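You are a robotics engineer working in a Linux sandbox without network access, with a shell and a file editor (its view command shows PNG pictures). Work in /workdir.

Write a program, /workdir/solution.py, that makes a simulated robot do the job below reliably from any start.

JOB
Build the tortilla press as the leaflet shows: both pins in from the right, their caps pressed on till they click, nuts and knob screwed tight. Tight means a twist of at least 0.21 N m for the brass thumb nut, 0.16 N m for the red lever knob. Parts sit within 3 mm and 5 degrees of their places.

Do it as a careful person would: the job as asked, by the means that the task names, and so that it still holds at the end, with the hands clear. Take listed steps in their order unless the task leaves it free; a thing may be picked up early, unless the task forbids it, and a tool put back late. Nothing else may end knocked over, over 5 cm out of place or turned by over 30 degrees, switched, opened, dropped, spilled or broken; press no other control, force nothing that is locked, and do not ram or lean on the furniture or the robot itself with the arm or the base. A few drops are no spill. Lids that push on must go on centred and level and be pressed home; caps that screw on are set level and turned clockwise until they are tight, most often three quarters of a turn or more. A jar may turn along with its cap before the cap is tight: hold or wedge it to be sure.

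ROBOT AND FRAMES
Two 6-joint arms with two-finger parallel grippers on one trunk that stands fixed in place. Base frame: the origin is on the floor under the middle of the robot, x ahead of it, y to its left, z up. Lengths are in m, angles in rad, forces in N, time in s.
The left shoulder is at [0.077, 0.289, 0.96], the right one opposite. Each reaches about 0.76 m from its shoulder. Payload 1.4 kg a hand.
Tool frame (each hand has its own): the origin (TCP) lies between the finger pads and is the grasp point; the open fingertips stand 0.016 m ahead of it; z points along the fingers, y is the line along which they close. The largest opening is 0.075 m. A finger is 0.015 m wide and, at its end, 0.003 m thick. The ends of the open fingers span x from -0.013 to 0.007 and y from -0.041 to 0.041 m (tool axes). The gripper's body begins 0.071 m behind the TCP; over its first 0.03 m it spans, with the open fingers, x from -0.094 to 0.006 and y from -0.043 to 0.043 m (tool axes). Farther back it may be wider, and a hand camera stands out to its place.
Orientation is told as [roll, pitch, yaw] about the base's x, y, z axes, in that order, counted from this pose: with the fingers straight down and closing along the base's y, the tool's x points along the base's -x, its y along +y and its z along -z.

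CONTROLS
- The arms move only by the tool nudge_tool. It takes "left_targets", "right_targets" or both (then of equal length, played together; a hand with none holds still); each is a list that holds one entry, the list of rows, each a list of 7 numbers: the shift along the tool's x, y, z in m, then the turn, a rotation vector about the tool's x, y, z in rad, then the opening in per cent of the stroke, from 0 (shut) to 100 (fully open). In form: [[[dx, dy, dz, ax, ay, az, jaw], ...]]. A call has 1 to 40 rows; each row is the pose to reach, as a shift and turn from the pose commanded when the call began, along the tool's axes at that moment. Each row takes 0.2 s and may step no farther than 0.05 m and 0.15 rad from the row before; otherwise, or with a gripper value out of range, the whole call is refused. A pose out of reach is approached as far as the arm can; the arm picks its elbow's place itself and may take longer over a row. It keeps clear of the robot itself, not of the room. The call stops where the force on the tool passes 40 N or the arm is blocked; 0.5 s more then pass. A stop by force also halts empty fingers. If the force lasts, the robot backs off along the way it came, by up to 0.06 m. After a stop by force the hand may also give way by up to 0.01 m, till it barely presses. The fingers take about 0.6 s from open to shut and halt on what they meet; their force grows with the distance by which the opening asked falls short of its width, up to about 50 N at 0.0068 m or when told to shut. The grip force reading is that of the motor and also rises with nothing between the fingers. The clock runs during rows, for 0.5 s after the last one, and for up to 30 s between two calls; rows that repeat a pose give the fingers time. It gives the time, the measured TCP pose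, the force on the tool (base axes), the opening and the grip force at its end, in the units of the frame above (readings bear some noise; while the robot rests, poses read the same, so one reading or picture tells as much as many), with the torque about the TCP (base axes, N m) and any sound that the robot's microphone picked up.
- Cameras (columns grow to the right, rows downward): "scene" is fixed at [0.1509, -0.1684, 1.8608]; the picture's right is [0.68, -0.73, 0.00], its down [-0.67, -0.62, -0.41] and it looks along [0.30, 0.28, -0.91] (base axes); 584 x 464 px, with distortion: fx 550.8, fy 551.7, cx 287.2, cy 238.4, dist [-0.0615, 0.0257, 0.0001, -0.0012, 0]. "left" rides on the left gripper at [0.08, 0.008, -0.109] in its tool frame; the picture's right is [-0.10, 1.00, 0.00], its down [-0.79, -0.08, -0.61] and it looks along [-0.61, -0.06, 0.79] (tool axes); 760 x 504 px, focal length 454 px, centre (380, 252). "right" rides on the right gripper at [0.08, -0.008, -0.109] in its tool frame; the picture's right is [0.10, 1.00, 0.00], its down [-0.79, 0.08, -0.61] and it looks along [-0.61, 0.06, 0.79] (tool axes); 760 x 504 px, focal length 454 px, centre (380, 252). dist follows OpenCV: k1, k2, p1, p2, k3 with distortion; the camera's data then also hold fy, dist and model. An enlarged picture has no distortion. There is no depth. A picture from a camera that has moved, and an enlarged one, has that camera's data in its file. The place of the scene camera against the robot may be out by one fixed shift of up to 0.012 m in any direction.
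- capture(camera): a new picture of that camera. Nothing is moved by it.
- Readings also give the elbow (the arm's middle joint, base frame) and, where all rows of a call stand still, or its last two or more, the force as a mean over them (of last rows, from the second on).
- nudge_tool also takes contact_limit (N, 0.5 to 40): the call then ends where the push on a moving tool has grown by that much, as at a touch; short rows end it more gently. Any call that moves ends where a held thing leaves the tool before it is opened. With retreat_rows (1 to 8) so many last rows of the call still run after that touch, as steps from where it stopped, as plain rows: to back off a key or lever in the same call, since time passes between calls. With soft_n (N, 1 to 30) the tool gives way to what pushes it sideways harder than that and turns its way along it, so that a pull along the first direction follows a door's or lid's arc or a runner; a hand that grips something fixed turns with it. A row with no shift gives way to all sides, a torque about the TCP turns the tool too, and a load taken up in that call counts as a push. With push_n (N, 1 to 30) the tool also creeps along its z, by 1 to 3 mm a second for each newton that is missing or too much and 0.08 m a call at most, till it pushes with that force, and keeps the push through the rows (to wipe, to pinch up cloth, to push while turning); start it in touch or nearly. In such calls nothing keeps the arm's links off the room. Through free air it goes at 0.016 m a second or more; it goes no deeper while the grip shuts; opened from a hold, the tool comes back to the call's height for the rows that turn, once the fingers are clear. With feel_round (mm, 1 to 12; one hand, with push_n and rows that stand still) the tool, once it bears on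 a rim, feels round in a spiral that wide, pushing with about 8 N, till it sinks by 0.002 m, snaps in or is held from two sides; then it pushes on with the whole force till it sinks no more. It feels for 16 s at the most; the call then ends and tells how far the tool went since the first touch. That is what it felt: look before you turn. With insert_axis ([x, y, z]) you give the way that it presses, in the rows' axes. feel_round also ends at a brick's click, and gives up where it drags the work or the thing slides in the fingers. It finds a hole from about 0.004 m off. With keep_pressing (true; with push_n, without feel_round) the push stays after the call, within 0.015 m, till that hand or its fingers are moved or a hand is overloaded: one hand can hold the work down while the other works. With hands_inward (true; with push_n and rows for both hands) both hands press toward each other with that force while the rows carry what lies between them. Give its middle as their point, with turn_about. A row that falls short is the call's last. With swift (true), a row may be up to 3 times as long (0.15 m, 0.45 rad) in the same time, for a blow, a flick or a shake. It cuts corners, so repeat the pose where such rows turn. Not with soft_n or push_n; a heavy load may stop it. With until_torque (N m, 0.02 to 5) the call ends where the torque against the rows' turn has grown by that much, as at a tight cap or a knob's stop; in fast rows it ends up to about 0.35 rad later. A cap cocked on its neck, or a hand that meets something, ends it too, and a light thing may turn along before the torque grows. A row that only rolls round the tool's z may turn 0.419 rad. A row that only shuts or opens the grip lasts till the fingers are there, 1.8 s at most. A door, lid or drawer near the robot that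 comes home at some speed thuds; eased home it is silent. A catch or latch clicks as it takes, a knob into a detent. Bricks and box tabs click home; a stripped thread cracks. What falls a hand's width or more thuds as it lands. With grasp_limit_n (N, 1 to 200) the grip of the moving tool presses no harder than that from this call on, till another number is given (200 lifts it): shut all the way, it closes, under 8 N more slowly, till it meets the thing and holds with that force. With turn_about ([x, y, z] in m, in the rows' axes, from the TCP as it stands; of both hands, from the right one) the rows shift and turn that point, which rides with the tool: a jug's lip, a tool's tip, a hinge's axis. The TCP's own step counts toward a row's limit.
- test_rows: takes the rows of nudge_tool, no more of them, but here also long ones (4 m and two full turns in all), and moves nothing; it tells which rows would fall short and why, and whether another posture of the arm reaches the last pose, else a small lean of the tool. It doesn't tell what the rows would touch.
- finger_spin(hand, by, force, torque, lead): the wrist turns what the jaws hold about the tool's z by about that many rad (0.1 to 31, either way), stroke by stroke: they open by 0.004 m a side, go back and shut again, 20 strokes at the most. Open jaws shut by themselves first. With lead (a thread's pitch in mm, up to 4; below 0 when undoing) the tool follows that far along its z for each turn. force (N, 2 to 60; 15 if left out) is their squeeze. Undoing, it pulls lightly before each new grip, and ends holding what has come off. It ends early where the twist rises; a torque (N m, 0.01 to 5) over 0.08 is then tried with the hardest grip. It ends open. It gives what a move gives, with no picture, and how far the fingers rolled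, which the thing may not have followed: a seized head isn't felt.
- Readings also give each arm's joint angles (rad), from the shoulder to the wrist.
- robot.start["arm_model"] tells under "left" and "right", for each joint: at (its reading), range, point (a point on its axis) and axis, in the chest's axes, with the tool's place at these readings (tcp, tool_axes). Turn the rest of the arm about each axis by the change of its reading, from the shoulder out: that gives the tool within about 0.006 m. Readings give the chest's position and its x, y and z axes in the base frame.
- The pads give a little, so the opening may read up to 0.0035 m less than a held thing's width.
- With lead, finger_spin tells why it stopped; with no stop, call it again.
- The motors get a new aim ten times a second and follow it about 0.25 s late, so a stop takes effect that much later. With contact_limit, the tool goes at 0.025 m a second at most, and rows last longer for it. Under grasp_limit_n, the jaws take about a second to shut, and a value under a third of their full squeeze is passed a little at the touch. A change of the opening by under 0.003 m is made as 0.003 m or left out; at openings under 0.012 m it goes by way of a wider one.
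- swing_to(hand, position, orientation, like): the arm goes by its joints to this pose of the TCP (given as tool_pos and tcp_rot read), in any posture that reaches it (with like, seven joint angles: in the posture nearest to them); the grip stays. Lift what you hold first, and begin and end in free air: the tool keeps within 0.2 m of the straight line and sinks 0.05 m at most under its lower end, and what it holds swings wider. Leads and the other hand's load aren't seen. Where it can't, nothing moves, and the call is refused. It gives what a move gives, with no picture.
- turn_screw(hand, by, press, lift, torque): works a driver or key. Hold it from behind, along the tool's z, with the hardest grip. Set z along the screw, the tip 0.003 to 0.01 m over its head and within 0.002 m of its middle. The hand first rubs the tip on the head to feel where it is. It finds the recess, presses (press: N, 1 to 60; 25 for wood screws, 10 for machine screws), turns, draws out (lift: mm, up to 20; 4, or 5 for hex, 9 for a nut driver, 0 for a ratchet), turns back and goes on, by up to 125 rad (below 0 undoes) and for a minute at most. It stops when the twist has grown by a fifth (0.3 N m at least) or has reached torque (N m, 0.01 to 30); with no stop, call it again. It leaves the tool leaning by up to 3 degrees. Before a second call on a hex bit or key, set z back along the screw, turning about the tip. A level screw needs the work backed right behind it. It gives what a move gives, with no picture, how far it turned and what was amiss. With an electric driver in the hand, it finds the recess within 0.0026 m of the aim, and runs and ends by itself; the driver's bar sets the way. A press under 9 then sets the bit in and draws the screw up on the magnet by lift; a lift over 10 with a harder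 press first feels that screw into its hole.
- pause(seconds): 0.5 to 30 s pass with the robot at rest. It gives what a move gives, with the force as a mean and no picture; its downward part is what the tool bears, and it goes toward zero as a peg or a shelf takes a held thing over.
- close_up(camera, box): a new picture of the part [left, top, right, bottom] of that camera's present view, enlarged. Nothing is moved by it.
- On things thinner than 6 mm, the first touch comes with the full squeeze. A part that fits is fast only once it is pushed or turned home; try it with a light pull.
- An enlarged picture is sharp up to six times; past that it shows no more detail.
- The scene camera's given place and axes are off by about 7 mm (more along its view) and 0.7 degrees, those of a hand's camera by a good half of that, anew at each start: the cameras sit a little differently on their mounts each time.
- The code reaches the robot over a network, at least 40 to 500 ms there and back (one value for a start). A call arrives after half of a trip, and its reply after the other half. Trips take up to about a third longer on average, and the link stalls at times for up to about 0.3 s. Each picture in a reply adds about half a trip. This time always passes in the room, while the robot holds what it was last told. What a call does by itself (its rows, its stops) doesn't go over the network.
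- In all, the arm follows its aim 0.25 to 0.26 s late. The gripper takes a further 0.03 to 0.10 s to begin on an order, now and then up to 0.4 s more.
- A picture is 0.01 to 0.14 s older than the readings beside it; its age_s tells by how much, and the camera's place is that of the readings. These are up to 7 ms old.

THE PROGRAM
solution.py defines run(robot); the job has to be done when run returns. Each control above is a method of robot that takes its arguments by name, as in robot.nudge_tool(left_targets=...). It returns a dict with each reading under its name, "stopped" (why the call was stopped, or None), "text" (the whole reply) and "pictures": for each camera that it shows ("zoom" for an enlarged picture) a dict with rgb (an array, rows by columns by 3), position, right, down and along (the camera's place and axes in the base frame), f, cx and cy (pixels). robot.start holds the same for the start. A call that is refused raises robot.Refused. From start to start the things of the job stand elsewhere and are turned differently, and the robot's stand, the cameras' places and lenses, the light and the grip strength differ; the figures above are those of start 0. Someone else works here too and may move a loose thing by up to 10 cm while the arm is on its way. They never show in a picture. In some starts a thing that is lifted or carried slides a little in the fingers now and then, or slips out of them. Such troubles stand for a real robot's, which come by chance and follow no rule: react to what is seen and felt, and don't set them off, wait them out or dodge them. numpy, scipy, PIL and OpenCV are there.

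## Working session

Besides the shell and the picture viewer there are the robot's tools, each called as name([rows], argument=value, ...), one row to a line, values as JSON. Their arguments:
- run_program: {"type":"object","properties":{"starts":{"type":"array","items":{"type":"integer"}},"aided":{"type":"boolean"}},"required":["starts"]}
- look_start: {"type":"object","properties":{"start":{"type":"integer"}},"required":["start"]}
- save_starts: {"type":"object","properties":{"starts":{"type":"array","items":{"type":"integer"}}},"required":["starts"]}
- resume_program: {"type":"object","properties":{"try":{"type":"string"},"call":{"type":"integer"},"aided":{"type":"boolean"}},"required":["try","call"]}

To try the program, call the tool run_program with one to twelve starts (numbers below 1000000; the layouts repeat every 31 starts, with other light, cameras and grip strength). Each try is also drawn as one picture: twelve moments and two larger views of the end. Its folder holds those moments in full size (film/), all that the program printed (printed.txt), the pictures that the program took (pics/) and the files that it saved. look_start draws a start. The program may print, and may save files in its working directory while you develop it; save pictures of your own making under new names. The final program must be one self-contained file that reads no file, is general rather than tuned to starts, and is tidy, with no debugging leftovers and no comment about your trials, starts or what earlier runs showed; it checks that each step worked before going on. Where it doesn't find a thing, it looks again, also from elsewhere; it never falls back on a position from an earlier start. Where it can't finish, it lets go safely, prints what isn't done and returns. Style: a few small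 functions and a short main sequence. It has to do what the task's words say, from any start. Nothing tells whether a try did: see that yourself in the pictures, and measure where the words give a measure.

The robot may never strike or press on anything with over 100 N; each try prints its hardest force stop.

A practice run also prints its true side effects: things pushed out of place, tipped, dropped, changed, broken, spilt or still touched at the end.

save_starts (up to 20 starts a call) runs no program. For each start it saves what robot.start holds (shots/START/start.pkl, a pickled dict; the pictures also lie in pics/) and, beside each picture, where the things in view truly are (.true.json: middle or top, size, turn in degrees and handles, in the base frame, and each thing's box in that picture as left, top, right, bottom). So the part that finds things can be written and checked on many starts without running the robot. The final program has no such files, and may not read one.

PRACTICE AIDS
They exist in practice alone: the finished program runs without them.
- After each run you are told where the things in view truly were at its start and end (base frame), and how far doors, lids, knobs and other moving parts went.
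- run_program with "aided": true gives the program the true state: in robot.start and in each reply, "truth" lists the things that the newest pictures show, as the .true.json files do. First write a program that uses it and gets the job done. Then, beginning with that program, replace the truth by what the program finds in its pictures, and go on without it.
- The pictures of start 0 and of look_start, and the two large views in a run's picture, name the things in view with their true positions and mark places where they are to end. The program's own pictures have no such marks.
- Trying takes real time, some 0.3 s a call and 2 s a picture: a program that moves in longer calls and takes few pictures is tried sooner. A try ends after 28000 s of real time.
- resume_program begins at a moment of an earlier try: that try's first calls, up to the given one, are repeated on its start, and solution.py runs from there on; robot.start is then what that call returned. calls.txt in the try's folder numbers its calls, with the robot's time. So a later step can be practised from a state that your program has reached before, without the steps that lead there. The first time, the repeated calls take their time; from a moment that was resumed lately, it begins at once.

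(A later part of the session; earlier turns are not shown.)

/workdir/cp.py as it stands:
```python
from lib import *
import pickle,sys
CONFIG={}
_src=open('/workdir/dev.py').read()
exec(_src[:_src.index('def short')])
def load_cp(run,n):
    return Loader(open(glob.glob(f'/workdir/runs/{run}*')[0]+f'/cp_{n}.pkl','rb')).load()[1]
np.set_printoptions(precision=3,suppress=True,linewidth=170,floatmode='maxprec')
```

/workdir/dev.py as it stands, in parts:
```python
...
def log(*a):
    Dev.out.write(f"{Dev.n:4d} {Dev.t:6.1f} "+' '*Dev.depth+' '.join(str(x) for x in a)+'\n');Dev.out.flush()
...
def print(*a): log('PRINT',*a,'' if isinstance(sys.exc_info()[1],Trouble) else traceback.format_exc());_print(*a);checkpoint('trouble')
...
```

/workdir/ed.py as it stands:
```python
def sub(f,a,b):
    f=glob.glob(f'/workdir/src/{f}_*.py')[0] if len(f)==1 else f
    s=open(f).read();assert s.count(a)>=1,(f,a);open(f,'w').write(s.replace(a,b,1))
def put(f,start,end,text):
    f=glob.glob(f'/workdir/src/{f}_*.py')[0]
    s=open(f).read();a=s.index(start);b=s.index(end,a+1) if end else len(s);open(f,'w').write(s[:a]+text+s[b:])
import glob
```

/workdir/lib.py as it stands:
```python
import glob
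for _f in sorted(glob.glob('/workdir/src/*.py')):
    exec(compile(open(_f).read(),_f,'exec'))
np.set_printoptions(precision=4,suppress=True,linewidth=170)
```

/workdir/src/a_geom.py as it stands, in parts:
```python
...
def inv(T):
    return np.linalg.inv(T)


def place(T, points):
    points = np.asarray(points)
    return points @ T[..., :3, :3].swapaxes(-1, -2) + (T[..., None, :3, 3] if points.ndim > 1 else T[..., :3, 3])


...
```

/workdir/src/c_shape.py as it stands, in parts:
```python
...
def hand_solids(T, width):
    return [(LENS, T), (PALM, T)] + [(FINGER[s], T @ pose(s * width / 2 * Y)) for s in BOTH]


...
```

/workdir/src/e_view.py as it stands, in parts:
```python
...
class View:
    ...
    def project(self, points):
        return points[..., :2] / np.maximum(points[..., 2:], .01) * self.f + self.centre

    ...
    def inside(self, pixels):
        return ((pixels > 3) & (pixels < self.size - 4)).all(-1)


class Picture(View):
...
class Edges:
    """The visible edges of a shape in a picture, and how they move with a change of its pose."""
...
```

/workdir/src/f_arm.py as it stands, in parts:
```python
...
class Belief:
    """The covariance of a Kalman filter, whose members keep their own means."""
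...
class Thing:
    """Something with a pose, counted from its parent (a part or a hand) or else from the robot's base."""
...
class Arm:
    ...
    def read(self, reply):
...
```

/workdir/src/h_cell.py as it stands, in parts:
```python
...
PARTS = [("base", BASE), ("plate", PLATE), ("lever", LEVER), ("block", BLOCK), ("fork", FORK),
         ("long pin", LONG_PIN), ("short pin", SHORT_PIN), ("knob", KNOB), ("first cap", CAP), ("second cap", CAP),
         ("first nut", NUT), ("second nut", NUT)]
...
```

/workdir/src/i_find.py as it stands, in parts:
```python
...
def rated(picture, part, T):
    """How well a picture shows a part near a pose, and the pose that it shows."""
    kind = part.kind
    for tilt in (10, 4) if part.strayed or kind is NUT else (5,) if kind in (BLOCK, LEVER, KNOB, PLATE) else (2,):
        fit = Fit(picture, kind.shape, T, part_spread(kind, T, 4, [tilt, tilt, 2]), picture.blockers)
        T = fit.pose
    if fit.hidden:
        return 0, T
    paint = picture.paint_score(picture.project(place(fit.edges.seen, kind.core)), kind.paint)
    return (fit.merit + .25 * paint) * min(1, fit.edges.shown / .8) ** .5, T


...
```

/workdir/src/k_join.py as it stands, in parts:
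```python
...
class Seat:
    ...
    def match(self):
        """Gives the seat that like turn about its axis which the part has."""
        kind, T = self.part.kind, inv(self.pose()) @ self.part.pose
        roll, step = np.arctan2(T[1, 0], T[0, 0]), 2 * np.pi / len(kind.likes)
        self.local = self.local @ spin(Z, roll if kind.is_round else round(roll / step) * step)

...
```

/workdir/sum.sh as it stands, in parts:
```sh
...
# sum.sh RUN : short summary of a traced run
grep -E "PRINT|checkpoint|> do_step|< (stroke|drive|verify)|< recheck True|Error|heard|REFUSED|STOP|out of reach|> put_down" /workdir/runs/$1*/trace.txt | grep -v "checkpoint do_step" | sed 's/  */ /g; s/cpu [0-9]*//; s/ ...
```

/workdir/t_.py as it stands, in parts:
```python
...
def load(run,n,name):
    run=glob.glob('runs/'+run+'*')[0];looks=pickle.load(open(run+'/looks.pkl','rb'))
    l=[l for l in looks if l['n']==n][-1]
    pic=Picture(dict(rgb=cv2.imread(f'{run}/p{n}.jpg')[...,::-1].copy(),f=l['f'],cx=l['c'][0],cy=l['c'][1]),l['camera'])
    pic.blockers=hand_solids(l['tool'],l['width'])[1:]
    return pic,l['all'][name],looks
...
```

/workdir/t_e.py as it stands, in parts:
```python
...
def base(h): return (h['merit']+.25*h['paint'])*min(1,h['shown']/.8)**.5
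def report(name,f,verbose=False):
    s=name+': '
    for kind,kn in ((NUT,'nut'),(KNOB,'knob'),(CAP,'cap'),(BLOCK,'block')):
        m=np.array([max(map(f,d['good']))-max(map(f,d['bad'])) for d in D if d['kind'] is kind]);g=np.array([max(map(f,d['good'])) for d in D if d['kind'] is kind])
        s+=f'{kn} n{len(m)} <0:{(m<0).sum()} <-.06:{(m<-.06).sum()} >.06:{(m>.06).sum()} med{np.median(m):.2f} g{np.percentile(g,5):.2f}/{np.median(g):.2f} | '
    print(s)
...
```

View /tmp/m.png

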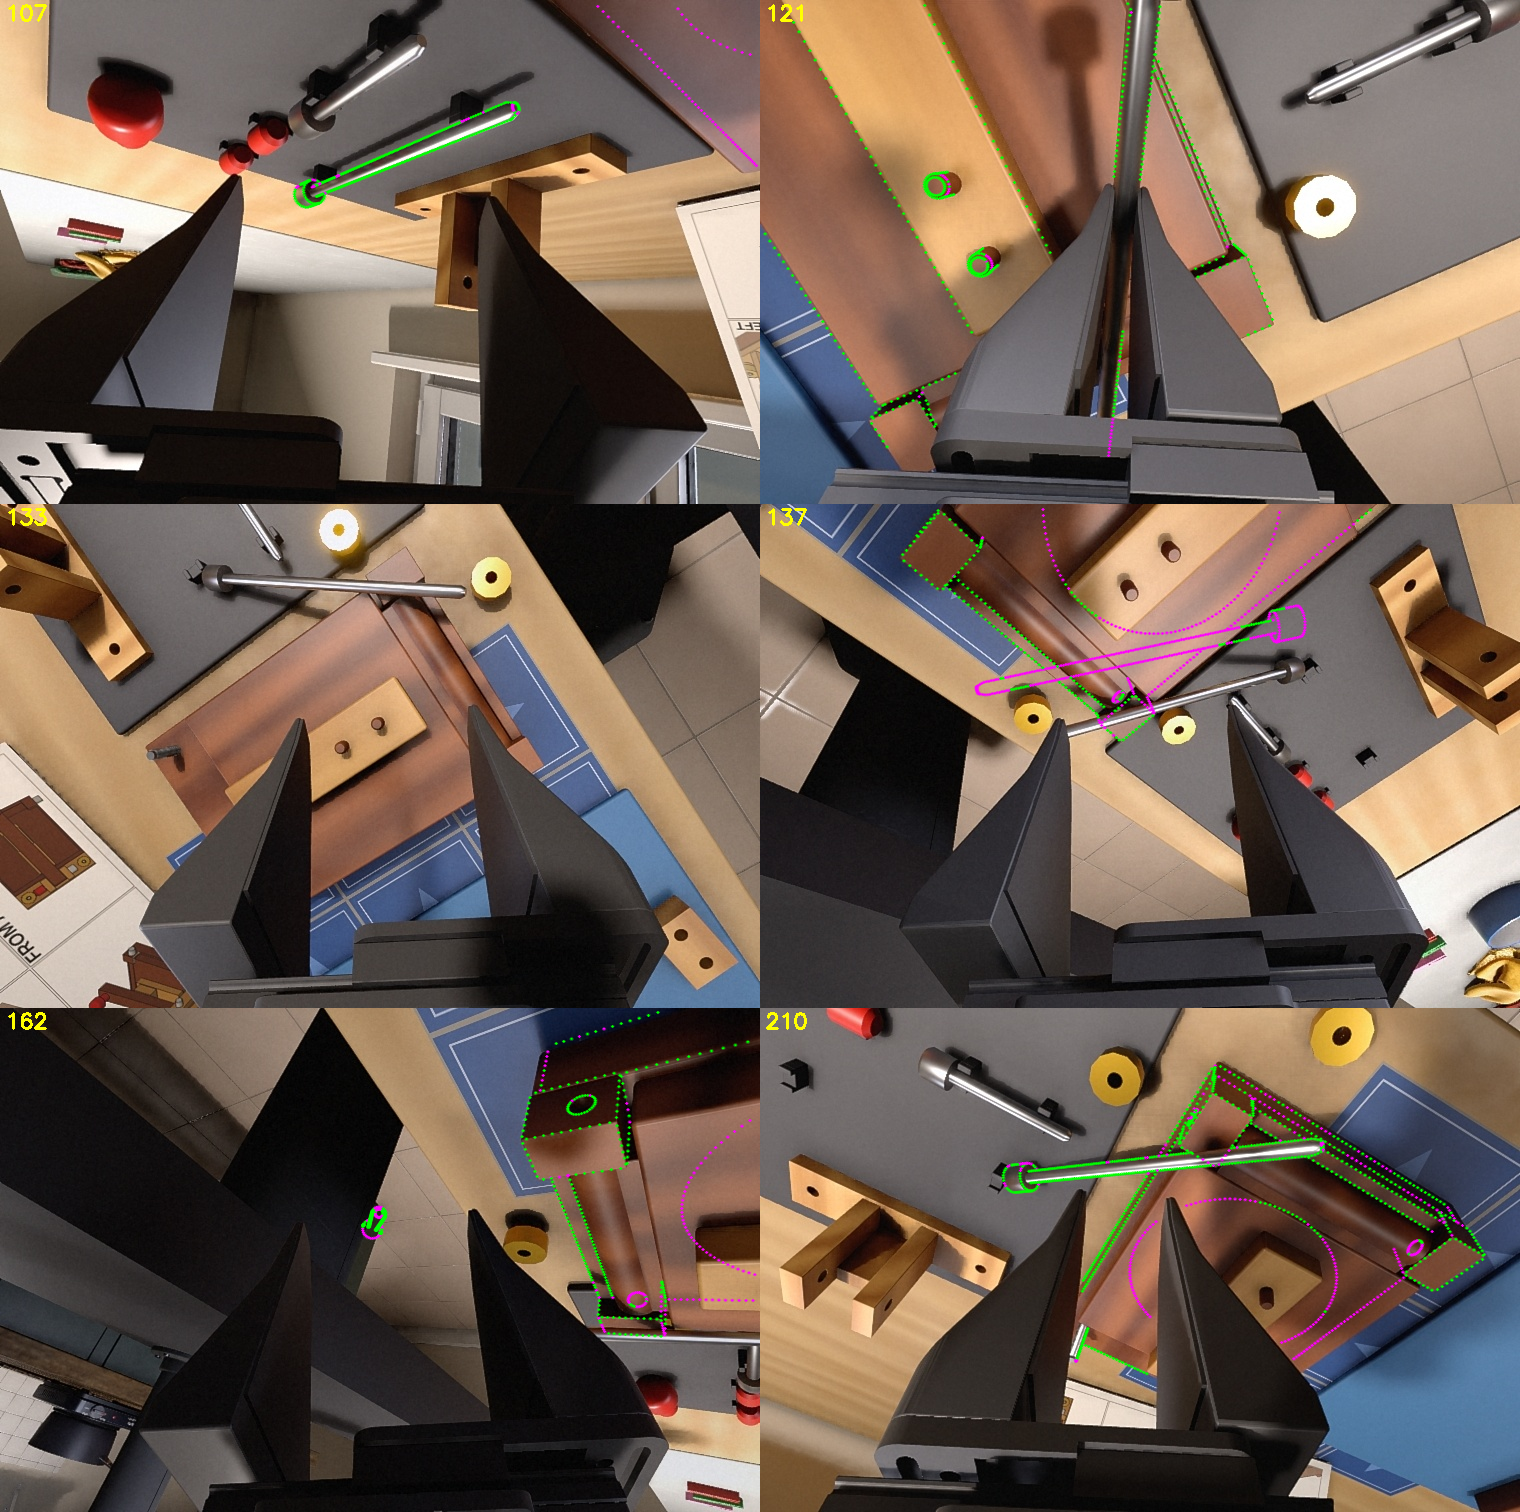

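```bash
cd /workdir && cat src/e_view.py; cat t_d.py; ls /tmp/hyp*.pkl && OMP_NUM_THREADS=1 python t_e.py 2>&1 | head -20
```

```text
# ---------------------------------------------------------------- pictures

class View:
    size, f, centre = np.array([760, 504]), 453.5, np.array([380, 252])

    def __init__(self, camera):
        self.camera = camera

    def project(self, points):
        return points[..., :2] / np.maximum(points[..., 2:], .01) * self.f + self.centre

    def on_levels(self, pixels, heights):
        """Where the rays through the pixels come down to these heights."""
        rays = np.c_[(pixels - self.centre) / self.f, np.ones(len(pixels))] @ self.camera[:3, :3].T
        return self.camera[:2, 3] + rays[:, :2] * ((heights - self.camera[2, 3]) / np.minimum(rays[:, 2], -.01))[:, None]

    def inside(self, pixels):
        return ((pixels > 3) & (pixels < self.size - 4)).all(-1)


class Picture(View):
    BINS = 8

    def __init__(self, data, camera):
        self.rgb, self.f, self.centre = data["rgb"], data["f"], np.array([data["cx"], data["cy"]])
        self.size, self.camera, self.maps = np.array(self.rgb.shape[1::-1]), camera, {}
        self.soft = cv2.GaussianBlur(self.rgb.astype(np.float32) + 30, (0, 0), .8)
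        self.free, self.blockers = np.ones(self.size[::-1] + 2, np.uint8), []

    def blank(self, solids, margin):
        """Strikes out the places where these solids show, so that nothing else is found there."""
        self.blockers += solids
        for shape, T in solids:
            for corners in shape.solids:
                points = place(inv(self.camera) @ T, corners)
                if points[:, 2].min() > .01:
                    rim = cv2.convexHull(np.int32(self.project(points) + 1.5))
                    cv2.fillConvexPoly(self.free, rim, 0)
                    cv2.polylines(self.free, [rim], True, 0, margin)

    def explain(self, solids):
        """Wipes the edges of these solids off the edge maps, so that what lies on them stands out."""
        self.edge_maps(2)
        self.blockers += solids
        rest = np.ones(self.size[::-1], np.uint8)
        for shape, T in solids:
            edges = Edges(self, shape, T, [solid for solid in self.blockers if solid[1] is not T])
            cv2.polylines(rest, np.int32(edges.pixels[:, None] + edges.tangents[:, None] * [[-3], [3]] + .5), False, 0, 4)
        self.maps, self.ridges = {0: [m * rest for m in self.maps[0]]}, self.ridges[rest[tuple(self.ridges.T)] > 0]

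    def index(self, pixels):
        at = np.clip(pixels + 1.5, 0, self.size + 1).astype(int)
        return at[..., 1], at[..., 0]

    def find_edges(self):
        gx, gy = (cv2.Sobel(np.log(self.soft), cv2.CV_32F, dx, 1 - dx, scale=1 / 8) for dx in (1, 0))
        xx, yy, xy = (cv2.GaussianBlur((a * b).sum(2), (0, 0), 1) for a, b in ((gx, gx), (gy, gy), (gx, gy)))
        power, angle = np.hypot(xx - yy, 2 * xy), np.arctan2(2 * xy, xx - yy)
        power = 120 * power / (power + .035 ** 2)
        peaks = (power == cv2.dilate(power, np.ones((1, 3)))) | (power == cv2.dilate(power, np.ones((3, 1))))
        self.ridges = np.argwhere((power > 40) & peaks)
        self.angle = cv2.phase(*(cv2.GaussianBlur(a, (0, 0), 2) for a in (xx - yy, 2 * xy))) / 2
        self.maps[0] = [np.uint8(power * np.maximum(np.cos(angle - k * 2 * np.pi / self.BINS), 0) ** 3)
                        for k in range(self.BINS)]

    def edge_maps(self, blur):
        """For each direction, how near an edge of that direction is, less what is usual thereabouts."""
        if 0 not in self.maps:
            self.find_edges()
        if blur not in self.maps:
            disc = cv2.getStructuringElement(cv2.MORPH_ELLIPSE, (2 * (blur // 2) + 1,) * 2)
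            near = [cv2.GaussianBlur(cv2.dilate(m, disc), (0, 0), blur / 2) for m in self.maps[0]]
            self.maps[blur] = np.array([np.pad(np.int8(m) - np.int8(cv2.blur(m, (41, 41)) // 2), 1) for m in near])
        return self.maps[blur]

    def edge_score(self, pixels, tangents, blur):
        k = np.round(np.arctan2(tangents[..., 0], -tangents[..., 1]) * self.BINS / np.pi).astype(int) % self.BINS
        return self.edge_maps(blur)[(k, *self.index(pixels))] * np.float32(1 / 120)

    def edges_on_levels(self, heights):
        """Random points of the picture's edges, and the headings there, were they to lie at these heights."""
        self.edge_maps(2)
        ridges = self.ridges[self.free[self.index(self.ridges[:, ::-1])] > 0]
        rows, columns = ridges[RANDOM.integers(0, len(ridges), len(heights))].T
        pixels, angles = np.c_[columns, rows], self.angle[rows, columns]
        points = self.on_levels(pixels, heights)
        headings = self.on_levels(pixels + np.c_[-np.sin(angles), np.cos(angles)], heights) - points
        return points, np.arctan2(headings[:, 1], headings[:, 0])

    def paint_score(self, pixels, paint):
        """How well the colours at these pixels agree with a paint (logs of red over green and green over blue)."""
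        if paint not in self.maps:
            tint = -np.diff(np.log(np.maximum(self.soft - 22, 1)), axis=2)
            miss = norm(tint - np.clip(tint @ paint / norm(paint) ** 2, .55, 1.3)[..., None] * paint)
            self.maps[paint] = np.pad(np.uint8(255 * np.exp(-.5 * (miss / (.1 + .07 * norm(paint))) ** 2)), 1)
        return (self.maps[paint] * self.free)[self.index(pixels)].mean(-1) / 255

    def edges_near(self, pixels, normals, reach=5):
        """Offsets along each normal, and the weight of the edge found there, if any."""
        steps = np.arange(-reach - 1.5, reach + 2, .5)
        profile = 0
        for k in (-1.5, 0, 1.5):
            at = (pixels + k * normals[:, ::-1] * [1, -1])[:, None] + normals[:, None] * steps[:, None]
            profile += cv2.remap(self.soft, np.float32(at), None, cv2.INTER_CUBIC, borderMode=cv2.BORDER_REPLICATE) / 3
        slope = norm(profile[:, 2:] - profile[:, :-2])
        a, b, c = slope[:, :-2], slope[:, 1:-1], slope[:, 2:]
        peak = (b > a) & (b >= c)
        offsets = steps[2:-2] + np.where(peak, .25 * (c - a) / np.maximum(2 * b - a - c, 1e-9), 0)
        contrast = b / profile[:, 2:-2].mean(2)
        return offsets, peak * contrast ** 2 / (contrast ** 2 + .04 ** 2)


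def unhidden(points, eye, solids):
    """Which points the eye sees past the solids, each a shape and its pose."""
    free = np.ones(len(points), bool)
    for shape, T in solids:
        to_middle = place(T, shape.middle) - eye
        near = free & (norm(np.cross(unit(points - eye), to_middle)) < shape.radius)
        if near.any():
            free[near] = ~shape.hides(place(inv(T), points[near]), place(inv(T), eye))
    return free


class Edges:
    """The visible edges of a shape in a picture, and how they move with a change of its pose."""

    def __init__(self, picture, shape, T, solids):
        eye, seen = picture.camera[:3, 3], inv(picture.camera) @ T
        at, along, weights, rows = shape.outline(place(inv(T), eye))
        p = place(seen, at)
        tangents = (picture.project(place(seen, at + along * 1e-4)) - picture.project(p)) * 1e4
        keep = picture.inside(picture.project(p)) & (p[:, 2] > .03) & (norm(tangents) * p[:, 2] > .25 * picture.f)
        keep[keep] = unhidden(place(T, at[keep]), eye, [(shape, T), *solids])
        self.at, p, self.tangents, self.weights = at[keep], p[keep], unit(tangents[keep]), weights[keep]
        self.pixels, self.normals, self.scale = picture.project(p), self.tangents[:, ::-1] * [1, -1], picture.f / p[:, 2]
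        rates = ((self.normals @ np.eye(2, 3) - np.outer((self.normals * p[:, :2]).sum(1) / p[:, 2], Z))
                 * self.scale[:, None]) @ seen[:3, :3]
        self.rates, self.rows = np.c_[rates, np.cross(self.at, rates)], rows[keep]
        self.faults = np.hypot(.3, self.scale * shape.fault)
        self.seen, self.shown = seen, self.weights.sum() / weights[~shape.hides(at, place(inv(T), eye))].sum().clip(.1)
        self.trust = min(.25, 40 / max(len(p), 1)) / (.4 ** 2 + (self.scale * .2 * MM) ** 2)

    def evidence(self, trust, found):
        """What edges found at these offsets tell, allowing for a bias of each stretch and of the whole model."""
        at, rows, faults, rates = (a[trust > 0] for a in (self.at, self.rows, self.faults, self.rates))
        trust, found = trust[trust > 0], found[trust > 0]
        biases = (rows[:, None] == rows) * np.exp(-cdist(at, at) / .04) * np.outer(faults, faults)
        weighted = np.linalg.solve(np.eye(len(at)) + trust[:, None] * biases, trust[:, None] * rates).T
        info, middle = weighted @ rates, at.sum(0) / max(len(at), 1)
        ray = middle - inv(self.seen)[:3, 3]
        A = adjoint(frame(middle, ray + [.01, .02, .03], ray))
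        damping = inv(np.eye(6) + info @ A @ spread([.15, .15, 7 * norm(ray)], .15) @ A.T)
        return damping @ info, damping @ weighted @ found


def sample(weights, count):
    return np.searchsorted(np.cumsum(weights), (np.arange(count) + .5) / count * weights.sum())


def swarm(score, members, blurs, elite=40):
    """Breeds the members toward a better score, on ever sharper edge maps."""
    least = members.std(0) * .015
    for blur in blurs:
        best = members[np.argsort(-score(members, blur))[:elite]]
        steps = (best[RANDOM.integers(0, elite, 700)] - best[RANDOM.integers(0, elite, 700)]) * .45
        members = np.r_[best, best[RANDOM.integers(0, elite, 700)] + steps + RANDOM.normal(size=steps.shape) * least]
    return members[0]


def rough_fit(picture, edges, prior):
    """The change of pose, drawn from the prior, that best lays the edges on those of the picture."""
    pick = sample(edges.weights, 220)
    root = np.linalg.cholesky(prior + np.eye(6) * 1e-12)
    at = edges.at[pick]
    moves = np.array([np.broadcast_to(axis, at.shape) for axis in np.eye(3)] + [np.cross(axis, at) for axis in np.eye(3)])
    p = place(edges.seen, at)
    flow = (picture.project(p + 1e-4 * moves @ edges.seen[:3, :3].T) - edges.pixels[pick]) * 1e4
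    flow = np.float32(root.T @ flow.reshape(6, -1))
    doubt = np.sqrt(np.mean(np.sum((edges.rates[pick] @ root) ** 2, axis=1)))

    def score(members, blur):
        pixels = np.float32(edges.pixels[pick]) + (np.float32(members) @ flow).reshape(len(members), -1, 2)
        return picture.edge_score(pixels, edges.tangents[pick], blur).mean(1) - .003 * (members ** 2).sum(1)

    blurs = [blur for blur in (14, 8, 8, 4, 4) if blur < 2 * doubt] + [2, 2]
    return root @ swarm(score, RANDOM.normal(size=(500 * len(blurs), 6)), blurs)


class Fit:
    """A shape fitted to a picture, starting from a pose and the covariance of that pose."""

    def __init__(self, picture, shape, T, prior, solids):
        self.change, self.share, self.merit, self.pose, self.good = np.zeros(6), 0., 0., T, False
        weight = inv(prior + np.eye(6) * 1e-12)
        for width in (None, 2, 1.3, 1):
            edges = Edges(picture, shape, nudged(T, self.change), solids)
            self.hidden = len(edges.at) < 20
            if self.hidden:
                return
            if width is None:
                self.change = rough_fit(picture, edges, prior)
            else:
                self.refine(picture, edges, weight, width)
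        self.scores = picture.edge_score(edges.pixels, edges.tangents, 2)
        self.pose, self.edges, self.merit = nudged(T, self.change), edges, np.average(self.scores, weights=edges.weights)
        self.good = self.share > .42 and self.merit > .33

    def evidence(self):
        return self.edges.evidence(self.trust, self.found)

    def refine(self, picture, edges, weight, width):
        offsets, strengths = picture.edges_near(edges.pixels, edges.normals)
        offsets = offsets + (edges.rates @ self.change)[:, None]
        width = width * np.maximum(1, edges.scale[:, None] * .3 * MM)
        for _ in range(6):
            likely = strengths * np.exp(-.5 * ((offsets - (edges.rates @ self.change)[:, None]) / width) ** 2)
            total = likely.sum(1) + 1e-9
            self.found, matched = (likely * offsets).sum(1) / total, total / (total + .25)
            self.trust, self.share = matched * edges.trust, matched.mean()
            weighted = edges.rates.T * self.trust
            self.change = np.linalg.solve(weighted @ edges.rates + weight, weighted @ self.found)


def top_edges(kind, rest):
    """Points, directions and weights of the edges that a resting part shows from above."""
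    eye = place(inv(rest), Z * 9)
    at, along, weights, _ = kind.shape.outline(eye)
    seen = ~kind.shape.hides(at, eye) & (abs(along @ rest[2, :3]) < .9)
    return place(rest, at[seen]), along[seen] @ rest[:3, :3].T, weights[seen]


def laid(layouts):
    """The poses for layouts, each an x, a y and a heading."""
    T = spin(Z, layouts[:, 2])
    T[:, :2, 3] = layouts[:, :2]
    return T


def random_layouts(picture, at, along):
    """Layouts that each put some edge of a part on some edge of the picture."""
    k = RANDOM.integers(0, len(at), 120000)
    spots, headings = picture.edges_on_levels(at[k, 2])
    turns = headings - np.arctan2(along[k, 1], along[k, 0]) + np.pi * (k % 2)
    return np.c_[spots - (spin(Z, turns) @ np.c_[at[k], 0 * k][..., None])[:, :2, 0], turns]


def varied(layouts, steps, radius):
    """The layouts with variants of each: turned round, moved by about some steps, or slid along the part."""
    moves = spin(Z, layouts[:, 2])[:, :3, :3] @ (RANDOM.normal(size=(60, *layouts.shape)) * steps)[..., None]
    moves[:20] = spin(Z, layouts[:, 2])[:, :3, :1] * RANDOM.normal(size=(20, len(layouts), 1, 1)) * radius / 4
    moves[:5, :, 2] = np.pi
    return np.r_[layouts, layouts + [0, 0, np.pi], (layouts + moves[..., 0]).reshape(-1, 3)]


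def candidates(picture, kind, rest, allowed):
    """Poses on the table at which the part's top edges and colour best agree with the picture."""
    to_camera = inv(picture.camera)
    rest = pose(-place(rest, kind.shape.middle) * [1, 1, 0]) @ rest
    at, along, weights = top_edges(kind, rest)
    pick, core = np.unique(sample(weights, 90)), place(rest, kind.core[:12])
    points = np.float32(np.r_[at[pick], at[pick] + along[pick] * MM, core])

    def score(layouts, blur):
        pixels = picture.project(place(np.float32(to_camera @ laid(layouts)), points))
        first, second, inner = np.split(pixels, [len(pick), 2 * len(pick)], axis=1)
        return picture.edge_score(first, second - first, blur).mean(1) + .25 * picture.paint_score(inner, kind.paint)

    layouts = random_layouts(picture, at, along)
    layouts = layouts[allowed(layouts[:, :2])]
    paint = picture.paint_score(picture.project(place(to_camera @ laid(layouts), core[:6])), kind.paint)
    layouts, steps = layouts[paint > .15][:10000], np.array([.004, .004, .004 / kind.shape.radius])
    for blur, kept in ((8, 50), (4, 30), (4, 15), (4, 8), (2, 4), (2, 3)):
        if len(layouts):
            best = distinct(layouts[np.argsort(-score(layouts, blur))], steps * 3, kept)
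            layouts = varied(best, steps * blur / 8, kind.shape.radius)
    return laid(layouts[:3]) @ rest


def distinct(ranked, apart, count):
    best = []
    while len(ranked) and len(best) < count:
        best.append(ranked[0])
        ranked = ranked[(abs(wrap(ranked - ranked[0])) > apart).any(1)]
    return np.array(best)

"""dataset of hypotheses for loose small parts"""
from cp import *
import re
K=dict(PARTS);rng=np.random.default_rng(0)
runs=sorted(glob.glob('runs/03[034]_*'))[int(sys.argv[1])::2];out=[]
def feats(pic,part,T):
    kind=part.kind
    for tilt in (10,4) if part.strayed or kind is NUT else (5,) if kind in (BLOCK,KNOB) else (2,):
        fit=Fit(pic,kind.shape,T,part_spread(kind,T,4,[tilt,tilt,2]),pic.blockers);T=fit.pose
    if fit.hidden: return None
    e=fit.edges
    paint=pic.paint_score(pic.project(place(e.seen,kind.core)),kind.paint)
    # length of distinct edges in mm
    px=e.pixels/e.scale.mean()/.002;cells=len(np.unique(np.floor(px).astype(int),axis=0))
    return dict(T=T,merit=fit.merit,paint=paint,shown=e.shown,n=len(e.at),w=e.weights.sum(),share=fit.share,cells=cells,scores=fit.scores,weights=e.weights)
for run in runs:
    looks=pickle.load(open(run+'/looks.pkl','rb'));L=open(run+'/trace.txt').read().splitlines()
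    pend={}
    for i,l in enumerate(L):
        m=re.match(r' *(\d+) .*> recheck \w+ (.*)',l)
        if m and K[m[2]] in (NUT,KNOB,CAP,BLOCK): pend.setdefault(m[2],[]).append(int(m[1]))
        m=re.match(r' *(\d+) .*PRINT .*(stopped|missed)',l)
        if m: pend={}
        m=re.match(r' *(\d+) .*> pick_up (.*) station',l)
        if m and m[2] in pend:
            name=m[2];seg=[]
            for x in L[i+1:i+60]:
                if 'TROUBLE' in x or '> carry' in x: break
                seg.append(x)
            if 'TROUBLE' in x: continue
            ns=[int(y.split()[0]) for y in seg if re.search(f'see . {name} ',y)]
            if len(ns)<2: continue
            true=[q for q in looks if q['n']==ns[1]][-1]['all'][name];kind=K[name];todo=pend.pop(name)
            odd=abs(true[2,2]-1)>.1 and kind is NUT or true[2,2]<-.8
            for n in todo:
                if not odd and rng.random()>.45: continue
                q=[q for q in looks if q['n']==n][-1]
                pic=Picture(dict(rgb=cv2.imread(f'{run}/p{n}.jpg')[...,::-1].copy(),f=q['f'],cx=q['c'][0],cy=q['c'][1]),q['camera'])
                pic.blockers=hand_solids(q['tool'],q['width'])[1:]+[(K[a].shape,P) for a,P in q['all'].items() if a!=name and norm(P[:3,3]-true[:3,3])>.015]
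                part=Thing(Belief(),name,kind);part.strayed=True;mid=place(true,kind.shape.middle)
                if norm(mid-place(q['all'][name],kind.shape.middle))>.04: continue
                level=max(underside(kind,true),BOARD);H=[feats(pic,part,true)]
                for rest in part.rests:
                    H+=[feats(pic,part,C) for C in candidates(pic,kind,pose((level-.002)*Z)@rest,lambda xy:norm(xy-mid[:2])<.03)]
                out.append(dict(run=run[5:],n=n,name=name,true=true,H=H))
    print(run,len(out),flush=True)
    pickle.dump(out,open(f'/tmp/hyp{sys.argv[1]}.pkl','wb'))
/tmp/hyp0.pkl
/tmp/hyp1.pkl
base: nut n104 <0:1 <-.06:0 >.06:97 med0.17 g0.66/0.79 | knob n143 <0:18 <-.06:3 >.06:100 med0.09 g0.73/0.87 | cap n146 <0:52 <-.06:8 >.06:51 med0.03 g0.74/0.89 | block n40 <0:0 <-.06:0 >.06:40 med0.23 g0.90/0.97 | 
w0.1: nut n104 <0:1 <-.06:0 >.06:100 med0.18 g0.91/1.04 | knob n143 <0:3 <-.06:0 >.06:125 med0.18 g1.04/1.16 | cap n146 <0:27 <-.06:10 >.06:80 med0.07 g0.97/1.13 | block n40 <0:0 <-.06:0 >.06:40 med0.27 g1.21/1.28 | 
n0.1: nut n104 <0:1 <-.06:0 >.06:100 med0.18 g0.66/0.80 | knob n143 <0:3 <-.06:0 >.06:126 med0.16 g0.76/0.89 | cap n146 <0:25 <-.06:8 >.06:79 med0.07 g0.69/0.87 | block n40 <0:0 <-.06:0 >.06:40 med0.27 g0.94/1.02 | 
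cells0.1: nut n104 <0:0 <-.06:0 >.06:99 med0.18 g0.67/0.80 | knob n143 <0:4 <-.06:0 >.06:123 med0.15 g0.76/0.89 | cap n146 <0:27 <-.06:9 >.06:74 med0.06 g0.70/0.86 | block n40 <0:0 <-.06:0 >.06:40 med0.28 g0.97/1.05 | 
w0.2: nut n104 <0:1 <-.06:0 >.06:101 med0.17 g1.16/1.30 | knob n143 <0:2 <-.06:0 >.06:134 med0.24 g1.33/1.45 | cap n146 <0:27 <-.06:11 >.06:90 med0.09 g1.18/1.37 | block n40 <0:0 <-.06:0 >.06:40 med0.30 g1.50/1.60 | 
n0.2: nut n104 <0:1 <-.06:0 >.06:101 med0.18 g0.65/0.80 | knob n143 <0:0 <-.06:0 >.06:137 med0.22 g0.78/0.91 | cap n146 <0:30 <-.06:9 >.06:95 med0.10 g0.63/0.85 | block n40 <0:0 <-.06:0 >.06:40 med0.32 g0.97/1.07 | 
cells0.2: nut n104 <0:0 <-.06:0 >.06:100 med0.17 g0.67/0.82 | knob n143 <0:1 <-.06:0 >.06:131 med0.20 g0.79/0.92 | cap n146 <0:26 <-.06:8 >.06:84 med0.07 g0.66/0.84 | block n40 <0:0 <-.06:0 >.06:40 med0.32 g1.03/1.13 | 
w0.3: nut n104 <0:1 <-.06:0 >.06:99 med0.15 g1.39/1.55 | knob n143 <0:1 <-.06:0 >.06:137 med0.28 g1.62/1.73 | cap n146 <0:32 <-.06:12 >.06:94 med0.12 g1.38/1.62 | block n40 <0:0 <-.06:0 >.06:40 med0.33 g1.81/1.92 | 
n0.3: nut n104 <0:0 <-.06:0 >.06:98 med0.17 g0.64/0.81 | knob n143 <0:0 <-.06:0 >.06:139 med0.26 g0.80/0.94 | cap n146 <0:47 <-.06:20 >.06:92 med0.14 g0.57/0.84 | block n40 <0:0 <-.06:0 >.06:40 med0.34 g1.01/1.13 | 
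cells0.3: nut n104 <0:0 <-.06:0 >.06:100 med0.17 g0.69/0.84 | knob n143 <0:0 <-.06:0 >.06:136 med0.23 g0.81/0.95 | cap n146 <0:42 <-.06:8 >.06:96 med0.10 g0.61/0.82 | block n40 <0:0 <-.06:0 >.06:40 med0.36 g1.09/1.20 | 
w0.4: nut n104 <0:0 <-.06:0 >.06:91 med0.13 g1.63/1.81 | knob n143 <0:1 <-.06:0 >.06:139 med0.28 g1.89/2.00 | cap n146 <0:45 <-.06:14 >.06:93 med0.13 g1.60/1.87 | block n40 <0:0 <-.06:0 >.06:40 med0.36 g2.12/2.24 | 
n0.4: nut n104 <0:4 <-.06:0 >.06:96 med0.15 g0.62/0.82 | knob n143 <0:1 <-.06:0 >.06:139 med0.28 g0.81/0.97 | cap n146 <0:54 <-.06:44 >.06:88 med0.18 g0.52/0.84 | block n40 <0:0 <-.06:0 >.06:40 med0.35 g1.07/1.18 | 
cells0.4: nut n104 <0:0 <-.06:0 >.06:96 med0.16 g0.69/0.85 | knob n143 <0:0 <-.06:0 >.06:136 med0.26 g0.83/0.99 | cap n146 <0:47 <-.06:23 >.06:92 med0.13 g0.56/0.80 | block n40 <0:0 <-.06:0 >.06:40 med0.39 g1.18/1.29 | 
w [ 9.454 10.42  11.866 15.561] [ 8.435  9.614 10.51  16.193]
n [ 63.06  85.3  106.   121.  ] [ 70.24  80.3   91.   128.  ]
cells [49. 57. 70. 76.] [48.  52.  60.  76.7]
shown [0.948 0.971 1.    1.   ] [0.925 1.    1.    1.   ]
w [12.569 13.975 17.584 20.879] [ 4.165  4.729  7.429 17.889]
n [ 85.84 101.2  128.   139.  ] [ 34.68  43.2   61.   106.  ]
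cells [65. 69. 78. 86.] [27.68 35.2  44.   77.  ]
```

```bash
cd /workdir && cat > t_f.py <<'EOF'
from cp import *
K=dict(PARTS);R={}
for run in sorted(glob.glob('runs/034_*'))[:8]:
    looks=pickle.load(open(run+'/looks.pkl','rb'));L=open(run+'/trace.txt').read().splitlines()
    import re
    for l in L:
        m=re.match(r' *(\d+) .*> recheck \w+ (.*)',l)
        if not m: continue
        qs=[q for q in looks if q['n']==int(m[1]) and q['name']==m[2] and q['good']]
        if not qs: continue
        q=qs[-1];kind=K[m[2]]
        v=View(q['camera']);v.f=q['f'];v.centre=q['c']
        e=Edges(v,kind.shape,q['pose'],[])
        cells=len(np.unique(e.pixels//(e.scale.mean()*.002),axis=0))
        R.setdefault(m[2].replace('first ','').replace('second ',''),[]).append(cells/e.shown/kind.shape.radius)
for k,v in R.items(): print(k,len(v),round(K.get(k,K.get('first '+k)).shape.radius,3),np.percentile(v,[0,5,25,50,75,95]).round())
EOF
OMP_NUM_THREADS=1 python t_f.py
```

```text
plate 16 0.125 [3970. 4027. 4233. 4755. 5067. 5108.]
long pin 36 0.101 [1311. 1366. 1871. 2208. 2363. 2418.]
fork 48 0.099 [3620. 3945. 4086. 4311. 4466. 4726.]
cap 95 0.014 [1895. 2330. 2807. 3625. 4140. 4350.]
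block 28 0.034 [3361. 3488. 3843. 3916. 3980. 4052.]
nut 79 0.017 [2631. 3023. 3655. 4093. 4327. 4583.]
lever 18 0.133 [1783. 2024. 2221. 2551. 2620. 2652.]
short pin 16 0.046 [1757. 1887. 2289. 2567. 2663. 2829.]
knob 107 0.023 [1547. 1646. 2386. 3346. 3568. 3740.]
```

```bash
cd /workdir && cat > t_g.py <<'EOF'
from t_e import *
for d in D:
    for h in d['good']+d['bad']: h['x']=h['cells']/h['shown']/d['kind'].shape.radius
report('base',base)
for k in (.12,.15,.2):
    for ref,top in ((3000,1.15),(3000,1.4),(3300,1.3)):
        report(f'{k} {ref} {top}',lambda h:base(h)+k*np.log(min(h['x']/ref,top)))
EOF
OMP_NUM_THREADS=1 python t_g.py
```

```text
base: nut n104 <0:1 <-.06:0 >.06:97 med0.17 g0.66/0.79 | knob n143 <0:18 <-.06:3 >.06:100 med0.09 g0.73/0.87 | cap n146 <0:52 <-.06:8 >.06:51 med0.03 g0.74/0.89 | block n40 <0:0 <-.06:0 >.06:40 med0.23 g0.90/0.97 | 
0.12 3000 1.15: nut n104 <0:1 <-.06:0 >.06:98 med0.18 g0.67/0.81 | knob n143 <0:3 <-.06:0 >.06:123 med0.16 g0.75/0.88 | cap n146 <0:35 <-.06:10 >.06:65 med0.05 g0.73/0.89 | block n40 <0:0 <-.06:0 >.06:40 med0.26 g0.92/0.98 | 
0.12 3000 1.4: nut n104 <0:0 <-.06:0 >.06:100 med0.18 g0.69/0.82 | knob n143 <0:2 <-.06:0 >.06:123 med0.16 g0.75/0.89 | cap n146 <0:26 <-.06:9 >.06:75 med0.06 g0.74/0.90 | block n40 <0:0 <-.06:0 >.06:40 med0.27 g0.93/1.00 | 
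0.12 3300 1.3: nut n104 <0:0 <-.06:0 >.06:100 med0.18 g0.68/0.81 | knob n143 <0:2 <-.06:0 >.06:123 med0.16 g0.74/0.87 | cap n146 <0:26 <-.06:9 >.06:74 med0.06 g0.73/0.89 | block n40 <0:0 <-.06:0 >.06:40 med0.27 g0.91/0.99 | 
0.15 3000 1.15: nut n104 <0:1 <-.06:0 >.06:98 med0.18 g0.68/0.81 | knob n143 <0:2 <-.06:0 >.06:126 med0.17 g0.75/0.88 | cap n146 <0:32 <-.06:9 >.06:68 med0.05 g0.73/0.89 | block n40 <0:0 <-.06:0 >.06:40 med0.27 g0.92/0.99 | 
0.15 3000 1.4: nut n104 <0:0 <-.06:0 >.06:101 med0.18 g0.70/0.83 | knob n143 <0:2 <-.06:0 >.06:126 med0.17 g0.75/0.89 | cap n146 <0:24 <-.06:9 >.06:77 med0.06 g0.74/0.91 | block n40 <0:0 <-.06:0 >.06:40 med0.28 g0.93/1.01 | 
0.15 3300 1.3: nut n104 <0:0 <-.06:0 >.06:101 med0.19 g0.68/0.82 | knob n143 <0:2 <-.06:0 >.06:126 med0.17 g0.74/0.88 | cap n146 <0:24 <-.06:9 >.06:76 med0.06 g0.73/0.89 | block n40 <0:0 <-.06:0 >.06:40 med0.28 g0.92/0.99 | 
0.2 3000 1.15: nut n104 <0:0 <-.06:0 >.06:98 med0.18 g0.68/0.82 | knob n143 <0:1 <-.06:0 >.06:131 med0.19 g0.76/0.89 | cap n146 <0:28 <-.06:8 >.06:76 med0.06 g0.74/0.89 | block n40 <0:0 <-.06:0 >.06:40 med0.28 g0.93/0.99 | 
0.2 3000 1.4: nut n104 <0:0 <-.06:0 >.06:101 med0.19 g0.71/0.85 | knob n143 <0:1 <-.06:0 >.06:132 med0.20 g0.76/0.90 | cap n146 <0:26 <-.06:8 >.06:81 med0.07 g0.74/0.91 | block n40 <0:0 <-.06:0 >.06:40 med0.29 g0.94/1.02 | 
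0.2 3300 1.3: nut n104 <0:0 <-.06:0 >.06:101 med0.19 g0.69/0.83 | knob n143 <0:1 <-.06:0 >.06:132 med0.20 g0.74/0.88 | cap n146 <0:26 <-.06:8 >.06:81 med0.07 g0.72/0.89 | block n40 <0:0 <-.06:0 >.06:40 med0.29 g0.92/1.00 | 
```

```bash
cd /workdir && cat > e13.py <<'EOF'
from ed import *
sub('e', '''    def evidence(self, trust, found):
        """What edges''', '''    def extent(self):
        """How long the edges are in the picture, in the scale of the shape, where they lie apart."""
        return .002 * len(np.unique(self.pixels // (.002 * self.scale.mean()), axis=0)) / self.shown

    def evidence(self, trust, found):
        """What edges''')
sub('i', '''    """How well a picture shows a part near a pose, and the pose that it shows."""''',
 '''    """How well a picture shows a part near a pose, and the pose that it shows. A short outline counts for less."""''')
sub('i', '''    return (fit.merit + .25 * paint) * min(1, fit.edges.shown / .8) ** .5, T''',
 '''    length = np.log(min(fit.edges.extent() / (6 * kind.shape.radius), 1.4))
    return (fit.merit + .25 * paint) * min(1, fit.edges.shown / .8) ** .5 + .15 * length, T''')
EOF
cp -r src old/src_034b && python e13.py && cat > t_h.py <<'EOF'
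from cp import *
import re
K=dict(PARTS);R={}
for run in sorted(glob.glob('runs/034_*'))[int(sys.argv[1])::2]:
    looks=pickle.load(open(run+'/looks.pkl','rb'));L=open(run+'/trace.txt').read().splitlines()
    first=int(next(l for l in L if '> do_step' in l).split()[0])
    after=next(q for q in looks if q['n']>first)['all']
    for name in after:
        if name=='base': continue
        best=(0,0)
        for q in {q['n']:q for q in looks if q['n']<=first}.values():
            pic=Picture(dict(rgb=cv2.imread(f"{run}/p{q['n']}.jpg")[...,::-1].copy(),f=q['f'],cx=q['c'][0],cy=q['c'][1]),q['camera'])
            if not pic.inside(pic.project(place(inv(pic.camera)@after[name],K[name].shape.middle))): continue
            pic.blockers=hand_solids(q['tool'],q['width'])[1:]
            part=Thing(Belief(),name,K[name]);r,T=rated(pic,part,after[name])
            if r>best[0]:
                e=Edges(pic,K[name].shape,T,pic.blockers);best=(r,.15*np.log(min(e.extent()/(6*K[name].shape.radius),1.4)))
        R.setdefault(name.replace('first ','').replace('second ',''),[]).append(best)
for k,v in R.items(): print(k,' '.join(f'{a:.2f}({b:+.2f})' for a,b in v))
EOF
(OMP_NUM_THREADS=1 python t_h.py 0 > /tmp/h0 & OMP_NUM_THREADS=1 python t_h.py 1 > /tmp/h1; wait); cat /tmp/h0 /tmp/h1
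```

```text
plate 0.89(+0.04) 0.81(+0.05) 0.91(+0.05) 0.90(+0.05) 0.88(+0.05) 0.96(+0.05)
lever 0.81(-0.08) 0.79(-0.02) 0.79(-0.08) 0.84(-0.02) 0.82(-0.06) 0.79(-0.08)
block 1.07(-0.01) 1.00(-0.01) 1.00(+0.04) 1.07(+0.05) 1.02(+0.05) 0.94(+0.04)
fork 0.93(+0.04) 0.91(+0.05) 0.91(+0.05) 0.96(+0.05) 0.92(+0.05) 0.91(+0.05)
long pin 0.78(-0.03) 0.74(-0.03) 0.75(-0.03) 0.72(-0.04) 0.73(-0.03) 0.68(-0.04)
short pin 0.76(-0.01) 0.81(-0.02) 0.77(-0.01) 0.79(-0.02) 0.83(-0.01) 0.75(-0.02)
knob 0.73(-0.09) 0.80(+0.03) 0.90(+0.01) 0.75(-0.08) 0.87(+0.03) 0.85(+0.02)
cap 0.89(+0.01) 0.89(+0.01) 0.91(-0.01) 0.94(-0.00) 0.87(+0.00) 0.91(-0.00) 0.93(-0.01) 0.90(-0.00) 0.95(-0.00) 0.97(-0.01) 0.97(-0.00) 0.84(-0.00)
nut 1.06(-0.00) 1.00(+0.02) 1.04(-0.01) 1.01(-0.01) 0.99(+0.01) 1.00(-0.02) 1.04(+0.05) 0.79(+0.02) 1.02(-0.01) 0.97(-0.02) 1.07(+0.04) 1.03(+0.02)
plate 0.83(+0.05) 0.92(+0.05) 0.87(+0.02) 0.88(+0.03) 0.89(+0.05) 0.91(+0.05)
lever 0.67(-0.06) 0.80(-0.02) 0.84(-0.03) 0.79(-0.02) 0.78(-0.02) 0.80(-0.07)
block 1.02(+0.02) 1.01(-0.01) 1.02(+0.04) 0.98(+0.03) 1.05(+0.02) 1.06(+0.03)
fork 0.90(+0.05) 0.91(+0.03) 0.90(+0.04) 0.92(+0.04) 0.90(+0.05) 0.90(+0.05)
long pin 0.69(-0.01) 0.80(-0.03) 0.69(+0.01) 0.83(-0.03) 0.68(-0.03) 0.76(-0.02)
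short pin 0.72(-0.01) 0.77(-0.02) 0.80(-0.03) 0.82(+0.01) 0.82(+0.00) 0.70(-0.02)
knob 0.91(+0.03) 0.67(-0.10) 0.76(-0.09) 0.92(+0.01) 0.88(+0.03) 0.89(+0.03)
cap 0.91(-0.00) 0.87(-0.00) 0.89(-0.00) 0.93(-0.00) 0.95(-0.00) 0.89(-0.01) 0.97(+0.03) 0.96(+0.04) 0.97(-0.01) 0.95(+0.01) 0.99(+0.02) 0.93(-0.01)
nut 1.06(-0.01) 0.66(+0.01) 1.03(-0.01) 1.04(-0.00) 1.04(-0.00) 0.94(+0.05) 0.72(+0.02) 0.99(+0.05) 1.08(-0.02) 1.01(-0.01) 0.97(-0.00) 1.01(+0.02)
```

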